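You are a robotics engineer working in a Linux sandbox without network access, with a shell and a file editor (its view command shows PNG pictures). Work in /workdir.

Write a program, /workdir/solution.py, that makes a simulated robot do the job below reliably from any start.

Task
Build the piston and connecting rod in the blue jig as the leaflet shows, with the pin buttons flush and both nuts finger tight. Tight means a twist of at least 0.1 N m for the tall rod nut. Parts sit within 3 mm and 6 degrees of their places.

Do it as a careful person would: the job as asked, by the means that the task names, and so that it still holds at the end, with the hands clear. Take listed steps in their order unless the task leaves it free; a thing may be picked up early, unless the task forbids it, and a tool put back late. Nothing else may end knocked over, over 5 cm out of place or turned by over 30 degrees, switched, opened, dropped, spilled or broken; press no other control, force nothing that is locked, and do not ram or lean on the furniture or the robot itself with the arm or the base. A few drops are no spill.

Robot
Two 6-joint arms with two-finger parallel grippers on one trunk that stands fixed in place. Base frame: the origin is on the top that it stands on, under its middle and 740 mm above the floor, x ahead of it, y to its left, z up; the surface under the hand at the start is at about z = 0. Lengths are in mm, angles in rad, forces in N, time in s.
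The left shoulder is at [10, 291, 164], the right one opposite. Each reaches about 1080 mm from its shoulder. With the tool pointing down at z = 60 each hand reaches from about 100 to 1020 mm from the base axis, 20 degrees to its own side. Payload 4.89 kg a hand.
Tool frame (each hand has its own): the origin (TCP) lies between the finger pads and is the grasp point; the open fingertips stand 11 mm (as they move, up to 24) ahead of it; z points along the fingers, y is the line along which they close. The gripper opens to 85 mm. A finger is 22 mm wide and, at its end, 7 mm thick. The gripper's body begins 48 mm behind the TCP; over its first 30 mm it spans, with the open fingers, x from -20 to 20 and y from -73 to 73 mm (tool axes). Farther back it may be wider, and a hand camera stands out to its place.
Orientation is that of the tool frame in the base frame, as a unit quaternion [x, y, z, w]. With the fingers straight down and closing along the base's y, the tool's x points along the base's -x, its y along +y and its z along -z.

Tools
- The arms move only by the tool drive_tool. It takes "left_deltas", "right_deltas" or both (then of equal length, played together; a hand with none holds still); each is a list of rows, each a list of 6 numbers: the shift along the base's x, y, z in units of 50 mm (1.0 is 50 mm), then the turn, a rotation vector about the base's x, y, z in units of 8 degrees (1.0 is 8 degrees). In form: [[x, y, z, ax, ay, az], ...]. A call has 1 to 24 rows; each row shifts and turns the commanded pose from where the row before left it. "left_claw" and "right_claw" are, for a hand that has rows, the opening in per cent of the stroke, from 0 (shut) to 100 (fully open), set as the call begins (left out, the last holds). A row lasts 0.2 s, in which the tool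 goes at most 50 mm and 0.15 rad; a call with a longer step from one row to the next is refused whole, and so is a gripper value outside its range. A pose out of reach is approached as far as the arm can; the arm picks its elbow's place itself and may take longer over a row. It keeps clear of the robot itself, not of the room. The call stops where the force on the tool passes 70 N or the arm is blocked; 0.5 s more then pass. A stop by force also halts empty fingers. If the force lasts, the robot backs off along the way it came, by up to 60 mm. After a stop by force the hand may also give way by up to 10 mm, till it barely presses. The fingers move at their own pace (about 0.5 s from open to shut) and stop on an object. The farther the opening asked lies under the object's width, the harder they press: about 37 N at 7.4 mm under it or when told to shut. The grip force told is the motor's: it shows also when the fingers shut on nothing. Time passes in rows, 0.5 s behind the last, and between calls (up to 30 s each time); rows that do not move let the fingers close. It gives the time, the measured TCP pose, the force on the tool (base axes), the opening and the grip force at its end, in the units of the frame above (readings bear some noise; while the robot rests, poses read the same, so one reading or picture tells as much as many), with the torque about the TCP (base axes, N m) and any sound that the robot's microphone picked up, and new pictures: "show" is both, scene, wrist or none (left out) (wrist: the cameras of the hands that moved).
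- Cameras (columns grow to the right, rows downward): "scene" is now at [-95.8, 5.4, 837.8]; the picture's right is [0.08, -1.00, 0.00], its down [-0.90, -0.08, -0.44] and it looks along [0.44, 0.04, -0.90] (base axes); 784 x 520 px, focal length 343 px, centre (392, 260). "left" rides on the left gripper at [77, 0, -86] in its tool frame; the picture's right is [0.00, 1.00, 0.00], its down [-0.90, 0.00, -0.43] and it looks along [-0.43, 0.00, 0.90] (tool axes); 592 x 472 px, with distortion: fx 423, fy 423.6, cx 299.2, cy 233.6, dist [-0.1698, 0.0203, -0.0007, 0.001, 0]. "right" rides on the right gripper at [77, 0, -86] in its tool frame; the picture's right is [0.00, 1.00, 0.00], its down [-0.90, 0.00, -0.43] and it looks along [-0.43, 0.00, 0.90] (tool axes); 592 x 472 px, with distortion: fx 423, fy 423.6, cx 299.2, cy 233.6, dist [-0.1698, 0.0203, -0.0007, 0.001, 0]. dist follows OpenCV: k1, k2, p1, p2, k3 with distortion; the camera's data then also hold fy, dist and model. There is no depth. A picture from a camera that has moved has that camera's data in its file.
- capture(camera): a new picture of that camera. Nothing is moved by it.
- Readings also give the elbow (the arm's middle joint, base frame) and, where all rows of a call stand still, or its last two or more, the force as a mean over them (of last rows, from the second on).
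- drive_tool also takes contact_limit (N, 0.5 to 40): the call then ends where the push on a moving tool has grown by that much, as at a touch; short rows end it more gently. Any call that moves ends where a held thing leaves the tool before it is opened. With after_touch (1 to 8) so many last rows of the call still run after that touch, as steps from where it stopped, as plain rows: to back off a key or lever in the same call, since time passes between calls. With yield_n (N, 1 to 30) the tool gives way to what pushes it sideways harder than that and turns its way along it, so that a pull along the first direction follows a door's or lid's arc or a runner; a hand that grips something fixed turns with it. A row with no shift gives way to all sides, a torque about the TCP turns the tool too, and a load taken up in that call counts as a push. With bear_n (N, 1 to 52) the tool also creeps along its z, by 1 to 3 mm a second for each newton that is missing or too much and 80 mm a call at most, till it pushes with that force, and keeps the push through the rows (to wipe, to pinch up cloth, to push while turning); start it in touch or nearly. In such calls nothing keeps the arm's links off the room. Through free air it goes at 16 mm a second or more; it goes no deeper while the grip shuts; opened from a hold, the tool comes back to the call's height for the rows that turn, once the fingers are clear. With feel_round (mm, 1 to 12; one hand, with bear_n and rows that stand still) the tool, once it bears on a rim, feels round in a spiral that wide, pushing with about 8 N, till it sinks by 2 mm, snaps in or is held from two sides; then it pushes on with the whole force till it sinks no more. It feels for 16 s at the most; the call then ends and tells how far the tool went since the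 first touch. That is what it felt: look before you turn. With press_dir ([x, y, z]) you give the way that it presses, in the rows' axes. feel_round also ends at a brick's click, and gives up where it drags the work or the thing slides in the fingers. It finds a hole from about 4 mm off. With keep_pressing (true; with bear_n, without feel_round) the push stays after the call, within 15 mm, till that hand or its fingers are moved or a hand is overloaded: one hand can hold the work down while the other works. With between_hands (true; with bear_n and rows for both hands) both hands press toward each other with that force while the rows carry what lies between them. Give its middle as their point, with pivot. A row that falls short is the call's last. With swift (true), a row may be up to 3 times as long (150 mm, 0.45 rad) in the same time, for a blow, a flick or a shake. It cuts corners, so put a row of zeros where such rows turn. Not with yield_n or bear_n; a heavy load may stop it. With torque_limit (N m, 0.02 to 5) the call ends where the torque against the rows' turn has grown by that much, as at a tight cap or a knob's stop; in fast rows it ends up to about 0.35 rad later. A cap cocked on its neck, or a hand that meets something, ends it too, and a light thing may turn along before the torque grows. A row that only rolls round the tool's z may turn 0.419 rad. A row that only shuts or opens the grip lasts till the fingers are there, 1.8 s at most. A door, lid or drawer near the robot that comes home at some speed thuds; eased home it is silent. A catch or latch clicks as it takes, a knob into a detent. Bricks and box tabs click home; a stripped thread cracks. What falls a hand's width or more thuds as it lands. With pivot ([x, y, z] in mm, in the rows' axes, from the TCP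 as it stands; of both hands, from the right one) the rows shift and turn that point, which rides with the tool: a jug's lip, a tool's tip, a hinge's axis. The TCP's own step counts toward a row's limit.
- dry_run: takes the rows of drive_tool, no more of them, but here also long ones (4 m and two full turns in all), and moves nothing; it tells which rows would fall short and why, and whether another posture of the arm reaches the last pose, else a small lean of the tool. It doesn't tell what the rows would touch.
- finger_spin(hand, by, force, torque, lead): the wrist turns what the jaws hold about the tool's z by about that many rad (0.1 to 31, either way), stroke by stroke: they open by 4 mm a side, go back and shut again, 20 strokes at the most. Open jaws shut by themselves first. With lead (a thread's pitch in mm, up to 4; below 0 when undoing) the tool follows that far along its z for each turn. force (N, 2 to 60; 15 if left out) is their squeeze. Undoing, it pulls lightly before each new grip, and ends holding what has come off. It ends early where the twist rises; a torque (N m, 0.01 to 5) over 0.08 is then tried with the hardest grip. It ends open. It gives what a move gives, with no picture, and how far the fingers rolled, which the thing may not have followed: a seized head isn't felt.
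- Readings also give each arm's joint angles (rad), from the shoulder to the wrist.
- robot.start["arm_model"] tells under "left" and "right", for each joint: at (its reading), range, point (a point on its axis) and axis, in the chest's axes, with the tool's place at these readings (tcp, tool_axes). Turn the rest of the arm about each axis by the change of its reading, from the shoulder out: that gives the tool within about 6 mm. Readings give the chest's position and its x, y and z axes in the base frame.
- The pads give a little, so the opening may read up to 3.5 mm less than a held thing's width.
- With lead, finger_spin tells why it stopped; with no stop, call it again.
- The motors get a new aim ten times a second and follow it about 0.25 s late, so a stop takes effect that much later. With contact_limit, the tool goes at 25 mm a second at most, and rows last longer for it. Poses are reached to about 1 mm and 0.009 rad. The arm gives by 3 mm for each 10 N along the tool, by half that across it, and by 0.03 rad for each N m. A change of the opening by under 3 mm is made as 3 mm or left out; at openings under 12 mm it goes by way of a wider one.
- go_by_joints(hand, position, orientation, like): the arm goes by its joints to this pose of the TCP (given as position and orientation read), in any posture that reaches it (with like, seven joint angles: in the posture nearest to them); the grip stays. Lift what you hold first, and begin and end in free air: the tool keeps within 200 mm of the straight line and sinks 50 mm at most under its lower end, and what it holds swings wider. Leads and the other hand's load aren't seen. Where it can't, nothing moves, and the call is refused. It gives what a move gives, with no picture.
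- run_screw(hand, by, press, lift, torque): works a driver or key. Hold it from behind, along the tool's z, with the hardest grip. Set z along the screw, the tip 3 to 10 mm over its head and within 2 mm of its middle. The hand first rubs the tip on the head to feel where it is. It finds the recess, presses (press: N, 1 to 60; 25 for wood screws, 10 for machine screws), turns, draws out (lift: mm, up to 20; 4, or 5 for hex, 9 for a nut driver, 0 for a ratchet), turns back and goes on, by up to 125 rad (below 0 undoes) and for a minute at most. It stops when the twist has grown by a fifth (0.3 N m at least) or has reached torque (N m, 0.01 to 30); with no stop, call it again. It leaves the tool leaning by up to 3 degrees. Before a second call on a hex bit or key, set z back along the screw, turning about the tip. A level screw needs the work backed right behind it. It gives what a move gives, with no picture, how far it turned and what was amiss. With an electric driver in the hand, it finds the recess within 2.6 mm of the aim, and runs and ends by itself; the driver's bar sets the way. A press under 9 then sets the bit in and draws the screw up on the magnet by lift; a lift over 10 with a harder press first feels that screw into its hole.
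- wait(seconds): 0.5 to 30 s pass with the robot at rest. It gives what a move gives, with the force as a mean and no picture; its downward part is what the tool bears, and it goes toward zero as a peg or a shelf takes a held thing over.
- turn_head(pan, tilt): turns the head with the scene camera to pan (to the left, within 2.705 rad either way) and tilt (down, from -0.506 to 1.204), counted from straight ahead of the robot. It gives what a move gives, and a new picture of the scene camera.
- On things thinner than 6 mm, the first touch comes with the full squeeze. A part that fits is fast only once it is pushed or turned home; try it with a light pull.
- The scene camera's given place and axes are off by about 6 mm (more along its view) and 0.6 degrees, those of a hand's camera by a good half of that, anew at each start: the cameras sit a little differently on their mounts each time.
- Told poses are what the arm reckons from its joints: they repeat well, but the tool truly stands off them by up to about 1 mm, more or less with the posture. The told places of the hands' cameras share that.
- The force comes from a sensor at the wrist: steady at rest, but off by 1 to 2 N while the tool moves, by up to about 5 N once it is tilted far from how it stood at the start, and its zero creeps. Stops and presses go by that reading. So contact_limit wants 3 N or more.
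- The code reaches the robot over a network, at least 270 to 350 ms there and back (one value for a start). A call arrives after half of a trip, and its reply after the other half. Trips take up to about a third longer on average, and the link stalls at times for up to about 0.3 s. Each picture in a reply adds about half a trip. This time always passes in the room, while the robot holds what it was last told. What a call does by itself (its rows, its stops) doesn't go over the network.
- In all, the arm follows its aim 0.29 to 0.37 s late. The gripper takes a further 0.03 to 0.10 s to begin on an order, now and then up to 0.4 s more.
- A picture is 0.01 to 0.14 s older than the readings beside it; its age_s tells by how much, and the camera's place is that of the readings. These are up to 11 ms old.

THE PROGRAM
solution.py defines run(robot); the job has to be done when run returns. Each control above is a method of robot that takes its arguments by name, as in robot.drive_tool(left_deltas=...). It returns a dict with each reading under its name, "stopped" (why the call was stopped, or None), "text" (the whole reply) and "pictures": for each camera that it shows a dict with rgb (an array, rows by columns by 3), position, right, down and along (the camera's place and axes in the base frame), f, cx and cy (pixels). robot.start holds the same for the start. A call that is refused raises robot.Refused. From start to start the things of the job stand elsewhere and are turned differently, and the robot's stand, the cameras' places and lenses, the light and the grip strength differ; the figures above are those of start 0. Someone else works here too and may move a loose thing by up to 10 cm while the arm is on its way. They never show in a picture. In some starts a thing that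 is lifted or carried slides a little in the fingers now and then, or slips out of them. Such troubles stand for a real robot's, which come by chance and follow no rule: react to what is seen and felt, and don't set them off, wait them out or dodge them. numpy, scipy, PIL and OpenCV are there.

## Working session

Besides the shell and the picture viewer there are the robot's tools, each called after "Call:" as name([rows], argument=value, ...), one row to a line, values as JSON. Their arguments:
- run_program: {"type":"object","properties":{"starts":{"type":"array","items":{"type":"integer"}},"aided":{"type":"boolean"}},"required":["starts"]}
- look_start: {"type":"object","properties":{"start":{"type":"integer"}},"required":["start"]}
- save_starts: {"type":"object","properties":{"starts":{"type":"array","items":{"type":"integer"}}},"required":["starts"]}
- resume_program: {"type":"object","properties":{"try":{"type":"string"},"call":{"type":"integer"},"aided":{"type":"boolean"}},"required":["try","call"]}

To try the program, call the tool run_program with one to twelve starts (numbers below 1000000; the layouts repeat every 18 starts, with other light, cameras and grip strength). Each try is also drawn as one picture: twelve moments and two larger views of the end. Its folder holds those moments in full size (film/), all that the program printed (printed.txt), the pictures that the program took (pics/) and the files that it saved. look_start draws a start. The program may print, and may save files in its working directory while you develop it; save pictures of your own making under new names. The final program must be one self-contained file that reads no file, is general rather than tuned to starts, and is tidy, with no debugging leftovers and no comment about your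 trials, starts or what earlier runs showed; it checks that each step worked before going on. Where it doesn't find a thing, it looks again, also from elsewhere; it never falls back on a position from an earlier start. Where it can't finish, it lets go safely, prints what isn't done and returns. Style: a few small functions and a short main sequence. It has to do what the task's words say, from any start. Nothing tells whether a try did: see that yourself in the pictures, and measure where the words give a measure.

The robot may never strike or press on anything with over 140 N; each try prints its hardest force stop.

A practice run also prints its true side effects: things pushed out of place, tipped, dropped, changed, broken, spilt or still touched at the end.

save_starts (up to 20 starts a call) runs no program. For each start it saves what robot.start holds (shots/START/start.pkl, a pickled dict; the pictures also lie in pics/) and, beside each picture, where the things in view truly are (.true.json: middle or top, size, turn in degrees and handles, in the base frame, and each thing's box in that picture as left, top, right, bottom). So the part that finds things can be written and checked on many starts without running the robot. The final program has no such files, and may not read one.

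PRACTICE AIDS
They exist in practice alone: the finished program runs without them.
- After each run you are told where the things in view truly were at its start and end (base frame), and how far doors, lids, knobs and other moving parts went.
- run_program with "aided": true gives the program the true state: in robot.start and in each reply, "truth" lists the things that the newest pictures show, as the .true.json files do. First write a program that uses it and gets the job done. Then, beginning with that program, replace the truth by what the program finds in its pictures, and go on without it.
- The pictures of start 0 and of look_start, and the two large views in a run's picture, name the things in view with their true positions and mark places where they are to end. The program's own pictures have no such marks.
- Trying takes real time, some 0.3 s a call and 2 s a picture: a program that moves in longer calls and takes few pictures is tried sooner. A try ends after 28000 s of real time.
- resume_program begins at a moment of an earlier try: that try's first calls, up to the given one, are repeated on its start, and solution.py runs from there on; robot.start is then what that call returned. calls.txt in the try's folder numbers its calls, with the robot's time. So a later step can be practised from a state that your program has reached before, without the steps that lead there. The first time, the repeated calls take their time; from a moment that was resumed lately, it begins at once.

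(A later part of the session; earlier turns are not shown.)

View /workdir/work/m.png

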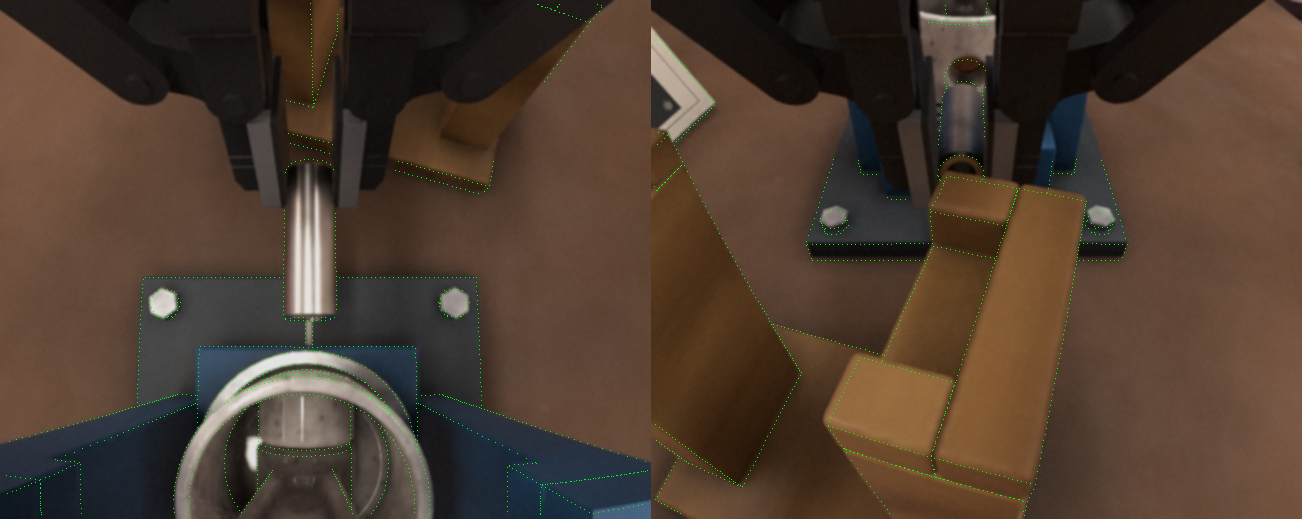

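```bash
cd /workdir; ls; ls src work runs; wc -l src/*
```

```text
pics
runs
shots
solution.py
src
start0
work
runs:
002_start0
003_start0
004_start0
005_start0
006_start0
007_start0
008_start0
009_start0
010_start0
011_start0
012_start0
013_start0
014_start0
015_start1
015_start10
015_start11
015_start12
015_start2
015_start3
015_start4
015_start5
015_start6
015_start7
015_start8
015_start9
016_start13
016_start14
016_start15
016_start16
016_start17
017_start0
017_start10
017_start4

src:
10_geometry.py
20_models.py
25_robot.py
30_vision.py
35_search.py
40_arms.py
50_find.py
60_plan.py
70_job.py
90_main.py
build.sh
dev.py

work:
FE.pkl
a.txt
b.txt
bear.pkl
body.pkl
cal.pkl
cap.pkl
data.py
dv.py
exp1.py
exp2.py
exp3.py
exp4.py
exp5.py
exp6.py
exp7.py
exp8.py
exp_arm.py
explore1.py
explore2.py
explore3.py
fit_body.py
fit_body2.py
fit_body3.py
fit_body4.py
geo.py
jig.pkl
joint.pkl
kin.py
lib0.py
m.png
m2.png
m_all.py
m_jig.py
m_joint.py
mont.py
nut.pkl
offline.py
pin.pkl
pis.pkl
rod.pkl
scenes0.png
scenes1.png
sol_kin.py
t_cal.py
t_cal2.py
t_cal3.py
t_dbg.py
t_det.py
things0.pkl
things1.pkl
things10.pkl
things11.pkl
things12.pkl
things13.pkl
things14.pkl
things15.pkl
things16.pkl
things17.pkl
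things2.pkl
things3.pkl
things4.pkl
things5.pkl
things6.pkl
things7.pkl
things8.pkl
things9.pkl
  174 src/10_geometry.py
  126 src/20_models.py
  168 src/25_robot.py
  150 src/30_vision.py
  219 src/35_search.py
  239 src/40_arms.py
   99 src/50_find.py
  122 src/60_plan.py
  346 src/70_job.py
   55 src/90_main.py
    8 src/build.sh
   47 src/dev.py
 1753 total
```

```bash
cd /workdir; cat src/10_geometry.py src/20_models.py src/25_robot.py
```

```text
"""Builds the piston and connecting rod in the blue jig, in the leaflet's order.

Lengths are in mm and angles in degrees; a pose is a 4 x 4 matrix. In the frames of the jig and of
the parts, x runs from tower to tower, y along the white line and z up.
"""
import heapq
from collections import namedtuple
from contextlib import suppress
from functools import cache, cached_property
from itertools import chain, islice, product

import cv2
import numpy as np
from numpy.linalg import inv, norm
from scipy.spatial import Delaunay, KDTree
from scipy.spatial.distance import cdist
from scipy.spatial.transform import Rotation


class Setback(Exception):
    """Something went wrong that another attempt may put right."""


class Unfinished(Exception):
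    """The job cannot go on."""


# ---------------------------------------------------------------- poses

def frame(position=(0, 0, 0), axes=np.eye(3)):
    pose = np.eye(4)
    pose[:3, :3], pose[:3, 3] = axes, position
    return pose


def shift(x=0, y=0, z=0):
    return frame((x, y, z))


def twist(v):
    """The pose for a shift v[:3] and a rotation vector v[3:]."""
    return frame(v[:3], cv2.Rodrigues(np.radians(np.asarray(v[3:], float)))[0])


def turn(axis, angle):
    return twist(np.eye(6)[3 + "xyz".index(axis)] * angle)


def step_between(a, b):
    """The shift and the rotation vector, along the base's axes, that lead from pose a to pose b."""
    return np.r_[b[:3, 3] - a[:3, 3], np.degrees(Rotation.from_matrix(b[:3, :3] @ a[:3, :3].T).as_rotvec())]


def stepped(pose, step):
    return frame(pose[:3, 3] + step[:3], twist(step)[:3, :3] @ pose[:3, :3])


def apart(a, b):
    """The distance and the angle between two poses."""
    step = step_between(a, b)
    return norm(step[:3]), norm(step[3:])


def line(a, b, pace=45):
    """The poses on the straight way from a to b, each a row of the drive tool from the last."""
    step = step_between(a, b)
    count = int(max(1, np.ceil(norm(step[:3]) / pace), np.ceil(norm(step[3:]) / 8.2)))
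    return [stepped(a, step * k / count) for k in range(1, count + 1)]


def raised(pose, height):
    return shift(z=max(height - pose[2, 3], 0)) @ pose


def apply(pose, points):
    return np.asarray(points, float) @ pose[:3, :3].T + pose[:3, 3]


def unit(v):
    return v / (norm(v, axis=-1, keepdims=True) + 1e-12)


def heading(v):
    return np.degrees(np.arctan2(v[1], v[0]))


def wrap(angle, period=360):
    return (angle + period / 2) % period - period / 2


# ---------------------------------------------------------------- shapes

class Shape:
    """A solid, as edges (two ends, the normals of the two faces) and as triangles that hide things."""

    def __init__(self, edges=(), sharp=(), triangles=()):
        self.edges = np.asarray(edges, float).reshape(-1, 4, 3)
        self.sharp = np.asarray(sharp, bool)
        self.triangles = np.asarray(triangles, float).reshape(-1, 3, 3)

    def __add__(self, other):
        return Shape(np.r_[self.edges, other.edges], np.r_[self.sharp, other.sharp],
                     np.r_[self.triangles, other.triangles])

    def at(self, pose):
        edges = self.edges @ pose[:3, :3].T
        edges[:, :2] += pose[:3, 3]
        return Shape(edges, self.sharp, apply(pose, self.triangles))

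    def twice(self):
        return self + self.at(turn("z", 180))

    def cloud(self, gap):
        """Points about `gap` apart all over the skin."""
        a, b, c = self.triangles.transpose(1, 0, 2)
        corners = np.repeat(self.triangles, 1 + (2 * norm(np.cross(b - a, c - a), axis=1) / gap ** 2).astype(int), 0)
        points = np.einsum("ij,ijk->ik", np.random.default_rng(0).dirichlet([0.6] * 3, len(corners)), corners)
        return points[np.unique(np.round(points / gap) @ (1e8, 1e4, 1), return_index=True)[1]]


def loft(rings, ends=True):
    """The skin over closed outlines that run anticlockwise as seen from the last of them."""
    a = np.asarray(rings, float)
    b = np.roll(a, -1, 1)
    side = unit(np.cross(b[1:] - a[:-1], a[1:] - b[:-1]))
    axis = unit(np.cross(a - a.mean(1, keepdims=True), b - a).sum((0, 1)))
    end = np.broadcast_to(axis, a[:1].shape)
    face = np.r_[-end, side, end]
    edges = np.r_[np.stack([a, b, face[:-1], face[1:]], 2).reshape(-1, 4, 3),
                  np.stack([a[:-1], a[1:], side, np.roll(side, 1, 1)], 2).reshape(-1, 4, 3)]
    triangles = [np.stack([a[:-1], b[:-1], b[1:]], 2), np.stack([a[:-1], b[1:], a[1:]], 2)]
    for ring in (a[0], a[-1]) if ends else ():
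        flat = (ring @ np.linalg.svd(axis[None])[2][1:].T).astype(np.float32)
        triangles += [ring[t] for t in Delaunay(flat, qhull_options="QJ").simplices
                      if cv2.pointPolygonTest(flat, flat[t].mean(0).tolist(), False) > 0]
    sharp = (edges[:, 2] * edges[:, 3]).sum(1) < np.cos(np.radians(35))
    return Shape(edges, sharp, np.concatenate([t.reshape(-1, 3, 3) for t in triangles]))


def box(x0, x1, y0, y1, z0, z1):
    return loft([[(x0, y0, z), (x1, y0, z), (x1, y1, z), (x0, y1, z)] for z in (z0, z1)])


def arc(radius, start, end, count):
    return [(radius * np.cos(a), radius * np.sin(a)) for a in np.radians(np.linspace(start, end, count))]


def lathe(profile, sides=24, ends=True):
    """A (radius, z) profile turned about z."""
    return loft([[(x, y, z) for x, y in arc(r, 0, 360, sides + 1)[:-1]] for r, z in profile], ends)


def slab(outline, y0, y1):
    """An anticlockwise (x, z) outline drawn out along y."""
    return loft([[(x, y, z) for x, z in outline] for y in (y1, y0)])


def bar(a, b, radius):
    """A round bar from a to b with its ends drawn out."""
    along = np.linalg.svd((b - a)[None])[2][::-1].T
    length = (b - a) @ along[:, 2]
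    ends = sorted([-0.7 * radius * np.sign(length), length + 0.7 * radius * np.sign(length)])
    return lathe([(radius, z) for z in ends], 8).at(frame(a, along))


def stroke(points, normals):
    """A line on a face: a painted mark or a hole's rim."""
    points = np.asarray(points, float)
    normals = np.broadcast_to(normals, points.shape)[:-1]
    return Shape(np.stack([points[:-1], points[1:], normals, normals], 1), np.ones(len(normals)))


def rim(radius, z, facing=1):
    return stroke([(x, y, z) for x, y in arc(radius, 0, 360, 21)], (0, 0, facing))


# ---------------------------------------------------------------- the things of the job

ALONG_Y = turn("x", -90)
PISTON_RADIUS, PIN_HALF, STUD_X, STUD_TOP, CAP_SEAT = 28.0, 21.2, 28.6, 33.2, 19.8
JIG_FLOOR, PIN_LEVEL, SPLIT_LEVEL = 36.0, 62.9, 151.0


def jig_shape():
    cheek = [(10.5, 131), (16.9, 131), (16.9, 142.8), (12.5, 142.8), (10.5, 138.2)]
    half = (slab([(35.6, 10), (50, 10), (50, 131), (31.1, 131), (31.1, 120.1), (35.6, 120.1)], -16.9, 16.9)
            + slab([(37.6, 131), (50, 131), (50, 142.8), (39.7, 142.8), (37.6, 138.2)], -10.5, 10.5)
            + slab(cheek, 31.1, 50).at(turn("z", -90)) + slab(cheek, -50, -31.1).at(turn("z", 90)))
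    for side in (-1, 1):
        half += lathe([(5.8, 10), (5.8, 13.8)], 6).at(shift(55.4, side * 51.3))
        half += stroke([(side * 1.2, 35.2, 10.05), (side * 1.2, 61, 10.05)], (0, 0, 1))
    return (half.twice() + box(-65.6, 65.6, -61.8, 61.8, 0, 10) + box(-35.1, 35.1, -35.1, 35.1, 10, JIG_FLOOR)
            + lathe([(33.9, JIG_FLOOR), (33.9, 41.9), (30, 41.9), (30, JIG_FLOOR)], 40, False))


def piston_shape():
    x, z = np.array(arc(8.2, 0, 360, 25)).T
    y = np.sqrt(PISTON_RADIUS ** 2 - x * x)
    boss = lathe([(7.5, 10.6), (12, 10.6), (12, 24.6)], 20, False).at(shift(z=26.9) @ ALONG_Y)
    bore = stroke(np.c_[x, y + 0.05, z + 26.9], unit(np.c_[x, y, 0 * x]))
    wall = lathe([(PISTON_RADIUS, 0), (PISTON_RADIUS, 48), (24.6, 48), (24.6, 8)], 40, False)
    return wall + (boss + bore).twice() + Shape(triangles=lathe([(27, 0), (27, 8)], 12).triangles)


def rod_shape():
    big_end = slab([(-37, 0), (-37, -19.8)] + arc(24.5, 234, 306, 7) + [(37, -19.8), (37, 0)]
                   + arc(19.2, 360, 180, 15), -10, 10)
    shank = slab([(-11.8, -22), (-7, -79), (7, -79), (11.8, -22)], -5.5, 5.5)
    eye = lathe([(8, -9.2), (12.1, -9.2), (12.1, 9.2), (8, 9.2)], 20, False).at(shift(z=-88) @ ALONG_Y)
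    stud = lathe([(3.85, 0), (3.85, STUD_TOP - 1.5), (2.75, STUD_TOP)], 14).at(shift(STUD_X))
    return big_end + shank + eye + stud.twice()


def pin_shape():
    profile = [(4.2, -PIN_HALF), (6.4, -PIN_HALF), (7.05, 1.4 - PIN_HALF)]
    return lathe(profile + [(r, -z) for r, z in profile[::-1]], 24, False).at(ALONG_Y) + Shape(
        triangles=lathe([(6, 2 - PIN_HALF), (6, PIN_HALF - 2)], 8).at(ALONG_Y).triangles)


def shell_shape():
    def band(inner, outer, y0, y1):
        return slab(arc(outer, 180, 360, 15) + arc(inner, 360, 180, 15), y0, y1)
    return band(16.9, 19, -11.1, 11.1) + band(16.9, 23.5, 11.1, 12.6).twice()


def cap_shape():
    half = [(36.7, 0), (36.7, CAP_SEAT)] + arc(24.8, 53, 69, 3) + [(8.9, 34.8)]
    holes = (rim(4.4, CAP_SEAT + 0.05) + rim(4.4, -0.05, -1)).at(shift(STUD_X)).twice()
    return slab(half + [(-x, z) for x, z in half[::-1]] + arc(19, 180, 0, 15), -9.8, 9.8) + holes


def nut_shape():
    hexagon = lathe([(7.55, 2), (7.55, 15.4)], 6)
    return lathe([(8.3, 0), (8.3, 1.5), (6.5, 2.3)], 20) + hexagon + rim(4.1, 15.45) + rim(4.1, -0.05, -1)


def rack_shape():
    post = (box(27.3, 47.9, -19.7, 19.7, 9.8, 95) + box(38, 47.9, -19.7, 19.7, 95, 102)
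            + box(27.3, 38, 11.7, 19.7, 95, 102) + box(27.3, 38, -19.7, -11.7, 95, 102))
    return box(-52, 52, -34, 34, 0, 9.8) + post.twice()


def vee_block(x, y, half, top, mouth, thick):
    outline = [(-half, 12), (half, 12), (half, top), (mouth, top), (0, top - mouth), (-mouth, top), (-half, top)]
    return slab(outline, -thick / 2, thick / 2).at(shift(x, y))


def button_post(x, y):
    return box(x - 9, x + 9, y - 6, y + 6, 12, 47)


SHAPES = {
    "jig": jig_shape(),
    "rack": rack_shape(),
    "pin board": box(-55, 55, -48, 48, 0, 12) + vee_block(28, 0, 17, 37.4, 9, 12) + button_post(-30, 12.2),
    "bearing board": (box(-85, 85, -95, 95, 0, 12) + vee_block(45, 55, 26.8, 39.3, 18.7, 14)
                      + vee_block(45, -5, 29, 38.7, 21, 14) + button_post(-55, 72.4)),
    "leaflet": slab([(-96, 4), (80, 4), (60, 269), (56, 269)], -210, 210),
    "piston": piston_shape(),
    "rod": rod_shape(),
    "pin": pin_shape(),
    "button": lathe([(7, 0), (7, 5), (4, 5), (4, 17)], 20).at(ALONG_Y),
    "shell": shell_shape(),
    "gauge": lathe([(16.7, -13), (16.7, 13)], 32).at(ALONG_Y),
    "cap": cap_shape(),
    "nut": nut_shape(),
}

# Where the holders keep their parts.
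KEPT = {
    "rod": ("rack", shift(z=114.5)),
    "pin": ("pin board", shift(28, 0, 38.3)),
    "first button": ("pin board", shift(-30, 0.2, 37.6) @ turn("x", 4)),
    "second button": ("bearing board", shift(-55, 60.4, 37.6) @ turn("x", 4)),
    "lower shell": ("bearing board", shift(45, -5, 44.3)),
    "gauge": ("bearing board", shift(45, 55, 44.3)),
    "upper shell": ("bearing board", shift(45, -60, 12) @ turn("y", 180)),
}


def kind_of(name):
    return name if name in SHAPES else name.split()[-1]


def shape_of(name):
    return SHAPES[kind_of(name)]


@cache
def skin(kind, fine):
    """Balls (x, y, z, radius) that cover a thing: mere points if fine, else few and with some slack."""
    size = norm(np.ptp(SHAPES[kind].triangles, axis=(0, 1)))
    gap = max(1.2, size / 150) if fine else max(7, size / 25)
    points = SHAPES[kind].cloud(gap)
    return np.c_[points, np.full(len(points), 0 if fine else 0.6 * gap)]


def skin_at(name, pose, fine=False):
    balls = skin(kind_of(name), fine)
    return np.c_[apply(pose, balls[:, :3]), balls[:, 3]]


# ---------------------------------------------------------------- the robot's shape

SIDES = {"left": 1, "right": -1}
ARM_BASE = np.array([60.0, 420.0, 164.0])
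UPPER_ARM, FOREARM, SIDE_STEP, WRIST_LINK, HAND_LENGTH, WIDE_OPEN = 425, 392, 134, 100, 242, 85
DOWN = turn("y", 180)
CAMERA = frame((77, 0, -86), np.array([[0, 1, 0], [-0.9019, 0, -0.432], [-0.432, 0, 0.9019]]).T)
MAST = [(np.array(a, float), np.array(b, float), radius) for a, b, radius in (
    ((0, 0, 0), (-10, 0, 55), 52), ((-40, 0, 98), (56, 0, 98), 28), ((11, 0, 107), (-170, 0, 830), 20))]
TABLE = np.array([[0, 0, -1e8, 1e8]])


def tip_reach(opening):
    """How far the fingertips stand ahead of the TCP."""
    return np.sqrt(57.5 ** 2 - (opening / 2 - 5.5) ** 2) - 33


def hand_boxes(opening):
    """Half of the hand, as x, y and z ranges in the tool's frame: pad, its back, knuckle, palm, camera."""
    y, tip = opening / 2, tip_reach(opening)
    return np.array([(-11, 11, y, y + 7.5, tip - 37.5, tip), (-7.5, 7.5, y + 7.5, y + 13.5, tip - 45, tip - 6),
                     (-19, 19, y + 2, y + 33, tip - 60, tip - 40), (-20, 20, 0, max(62, y + 31), -80, -48),
                     (-55, 101, 0, 16, -120, -84)])


def finger_shape(opening):
    """What the hand's own camera sees of it."""
    y, tip = opening / 2, tip_reach(opening)
    link = loft([[(x, b + d, z) for x, d in ((-20, 0), (20, 0), (20, 24), (-20, 24))]
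                 for b, z in ((3, -80), (y + 1, tip - 40))])
    return (box(*hand_boxes(opening)[0]) + box(-8, 8, y + 7.5, y + 14.5, tip - 40, tip - 5)
            + box(-19, 19, y + 2, y + 35, tip - 60, tip - 36) + link).twice()


def mirrored(pose, side):
    mirror = np.diag([1, SIDES[side], 1, 1])
    return mirror @ pose @ mirror


def posture_of(side, pose):
    """The arm's swing, the wrist's reach and height from the shoulder, and the hand's pitch, lean and roll."""
    pose = mirrored(pose, side)
    x, z = pose[:3, 0], pose[:3, 2]
    wrist = pose[:3, 3] - HAND_LENGTH * z - ARM_BASE
    swing = np.arctan2(wrist[1], wrist[0]) + np.arcsin(min(SIDE_STEP / norm(wrist[:2]), 1))
    ahead, outward = np.array([[np.cos(swing), np.sin(swing), 0], [-np.sin(swing), np.cos(swing), 0]])
    link = unit(np.cross(z, outward))
    wrist -= WRIST_LINK * link
    hand = np.arctan2(-link[2], link @ ahead), np.arcsin(z @ outward), np.arctan2(np.cross(link, x) @ z, -link @ x)
    return np.r_[np.degrees(swing), wrist @ ahead, wrist[2], np.degrees(hand)]


def pose_of(side, posture):
    swing, reach, height, pitch, lean, roll = posture
    wrist = frame(ARM_BASE) @ turn("z", swing) @ shift(reach, -SIDE_STEP, height) @ turn("y", pitch)
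    hand = shift(WRIST_LINK) @ turn("x", lean) @ turn("z", roll) @ DOWN @ shift(z=HAND_LENGTH)
    return mirrored(wrist @ hand, side)


def within_range(posture):
    _, reach, height, _, _, roll = posture
    return abs(roll) < 171 and reach > 0 and 157 < np.hypot(reach, height) < 795


def links(side, pose):
    """The arm as bars (two ends, radius): base, shoulder, upper arm, elbow, forearm, wrist, hand."""
    swing, reach, height = posture_of(side, pose)[:3]
    span = np.hypot(reach, height)
    rise = np.arctan2(height, reach) + np.arccos(
        np.clip((UPPER_ARM ** 2 + span ** 2 - FOREARM ** 2) / (2 * UPPER_ARM * span), -1, 1))
    x, z = UPPER_ARM * np.cos(rise), UPPER_ARM * np.sin(rise)
    joints = [(0, 0, -164), (0, 0, 0), (0, -138, 0), (x, -138, z), (x, -7, z), (reach, -7, height),
              (reach, -SIDE_STEP, height)]
    joints = np.r_[apply(frame(ARM_BASE) @ turn("z", swing), joints) * (1, SIDES[side], 1),
                   apply(pose, [(0, 0, -HAND_LENGTH), (0, 0, -115)])]
    hand = apply(pose, [(0, -48, -52), (0, 48, -52), (-30, 0, -100), (82, 0, -100), (0, 0, -52), (0, 0, 5)])
    return list(zip(joints, joints[1:], (75, 64, 55, 60, 45, 42, 42, 40))) + list(zip(hand[::2], hand[1::2], [24] * 3))


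def balls_along(bars):
    return np.concatenate([np.linspace(np.r_[a, radius], np.r_[b, radius], 2 + int(norm(b - a) / radius))
                           for a, b, radius in bars])


def box_gap(boxes, pose, balls):
    """The least distance from the boxes of a hand at `pose`, and their mirror images, to the balls."""
    points = (balls[:, :3] - pose[:3, 3]) @ pose[:3, :3]
    points[:, 1] = abs(points[:, 1])
    out = np.maximum(boxes[:, None, 0::2] - points, points - boxes[:, None, 1::2])
    return (norm(np.maximum(out, 0), axis=2) + np.minimum(out.max(2), 0) - balls[:, 3]).min(initial=99)


def ball_gap(some, others):
    return (cdist(some[:, :3], others[:, :3]) - some[:, 3:] - others[:, 3]).min(initial=99)


def swing_limits(side, pose, things):
    """How far an arm can swing before its shoulder's housing meets something tall, or might."""
    swing = posture_of(side, pose)[0]
    if "rack" not in things:
        return -165, max(swing, -5) + 1
    balls = np.concatenate([skin_at(*thing) for thing in things.items()])
    tall = balls[balls[:, 2] > 105, :2] * (1, SIDES[side]) - ARM_BASE[:2]
    met = heading(tall[norm(tall, axis=1) < 222].T) + 90
    return min(met[met < swing].max(initial=-185) + 20, swing - 1), max(met[met >= swing].min(initial=185) - 20, swing + 1)


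class Room:
    """What one arm has to keep clear of: the things, the mast, the other arm and itself."""

    def __init__(self, side, swings, things, other_links):
        self.side, self.swings, self.things, self.known = side, swings, things, {}
        self.robot = balls_along(MAST + other_links)
        self.rough = np.concatenate([TABLE] + [skin_at(*thing) for thing in things.items()])

    @cached_property
    def fine(self):
        points = [skin_at(*thing, True)[:, :3] for thing in self.things.items()]
        return KDTree(np.concatenate([np.zeros((0, 3))] + points), balanced_tree=False)

    def clearance(self, pose, opening, load=None):
        """How near the hand and its load come to the things; -99 where the arm cannot stand so."""
        posture = posture_of(self.side, pose)
        if not (within_range(posture) and self.swings[0] < posture[0] < self.swings[1]):
            return -99
        boxes, bars = hand_boxes(opening), links(self.side, pose)
        arm = balls_along(bars[2:8])[3:]
        whole = boxes if load is None else np.r_[boxes, [load]]
        if min(box_gap(whole, pose, np.r_[self.robot, balls_along(bars[:3])]), ball_gap(arm, self.robot)) < 12:
            return -99
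        near = self.rough[norm(self.rough[:, :3] - pose[:3, 3], axis=1) - self.rough[:, 3] < 220]
        fingers = box_gap(boxes[:2], pose, near)
        if fingers < 4:
            points = self.fine.data[self.fine.query_ball_point(pose[:3, 3], 32 + opening / 2)]
            fingers = box_gap(boxes[:2], pose, np.r_[TABLE, np.c_[points, np.zeros(len(points))]])
        return min(fingers, box_gap(whole[2:], pose, near), ball_gap(arm, self.rough[::3]))

    def crowding(self, poses, opening, least=0.3):
        """The cost of a tight fit at these poses: infinite where less than `least` is left."""
        cost = 0
        for pose in poses:
            key = np.round(pose * 50).astype(int).tobytes(), opening
                self.known[key] = self.clearance(pose, opening)
            if self.known[key] < least:
                return np.inf
            cost = max(cost, 60 / (1 + max(self.known[key], 0)))
        return cost

    def route(self, start, goal, opening, load):
        """The lowest clear way up, across and down to the goal, or None."""
        for height in np.arange(max(min(start[2, 3], goal[2, 3]), 110), 600, 30):
            top = raised(goal, height)
            way = [raised(start, height)] + across_to(self.side, raised(start, height), top)
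            if all(self.clearance(pose, opening, load) > 22 for pose in way[len(way) // 2::-1] + way[len(way) // 2:]):
                clear = all(self.clearance(pose, opening) > 0 for pose in line(top, goal, 30))
                return way + [top, goal] if clear else None
        return None


def across_to(side, start, goal):
    """The poses on the way from posture to posture, which leads round the base and unwinds the wrist."""
    a, b = posture_of(side, start), posture_of(side, goal)
    poses = [pose_of(side, posture) for posture in np.linspace(a, b, 9)]
    count = max(max(apart(p, q) / np.array([44, 8])) for p, q in zip(poses, poses[1:]))
    return [pose_of(side, posture) for posture in np.linspace(a, b, 2 + int(8 * count))[1:]]
```

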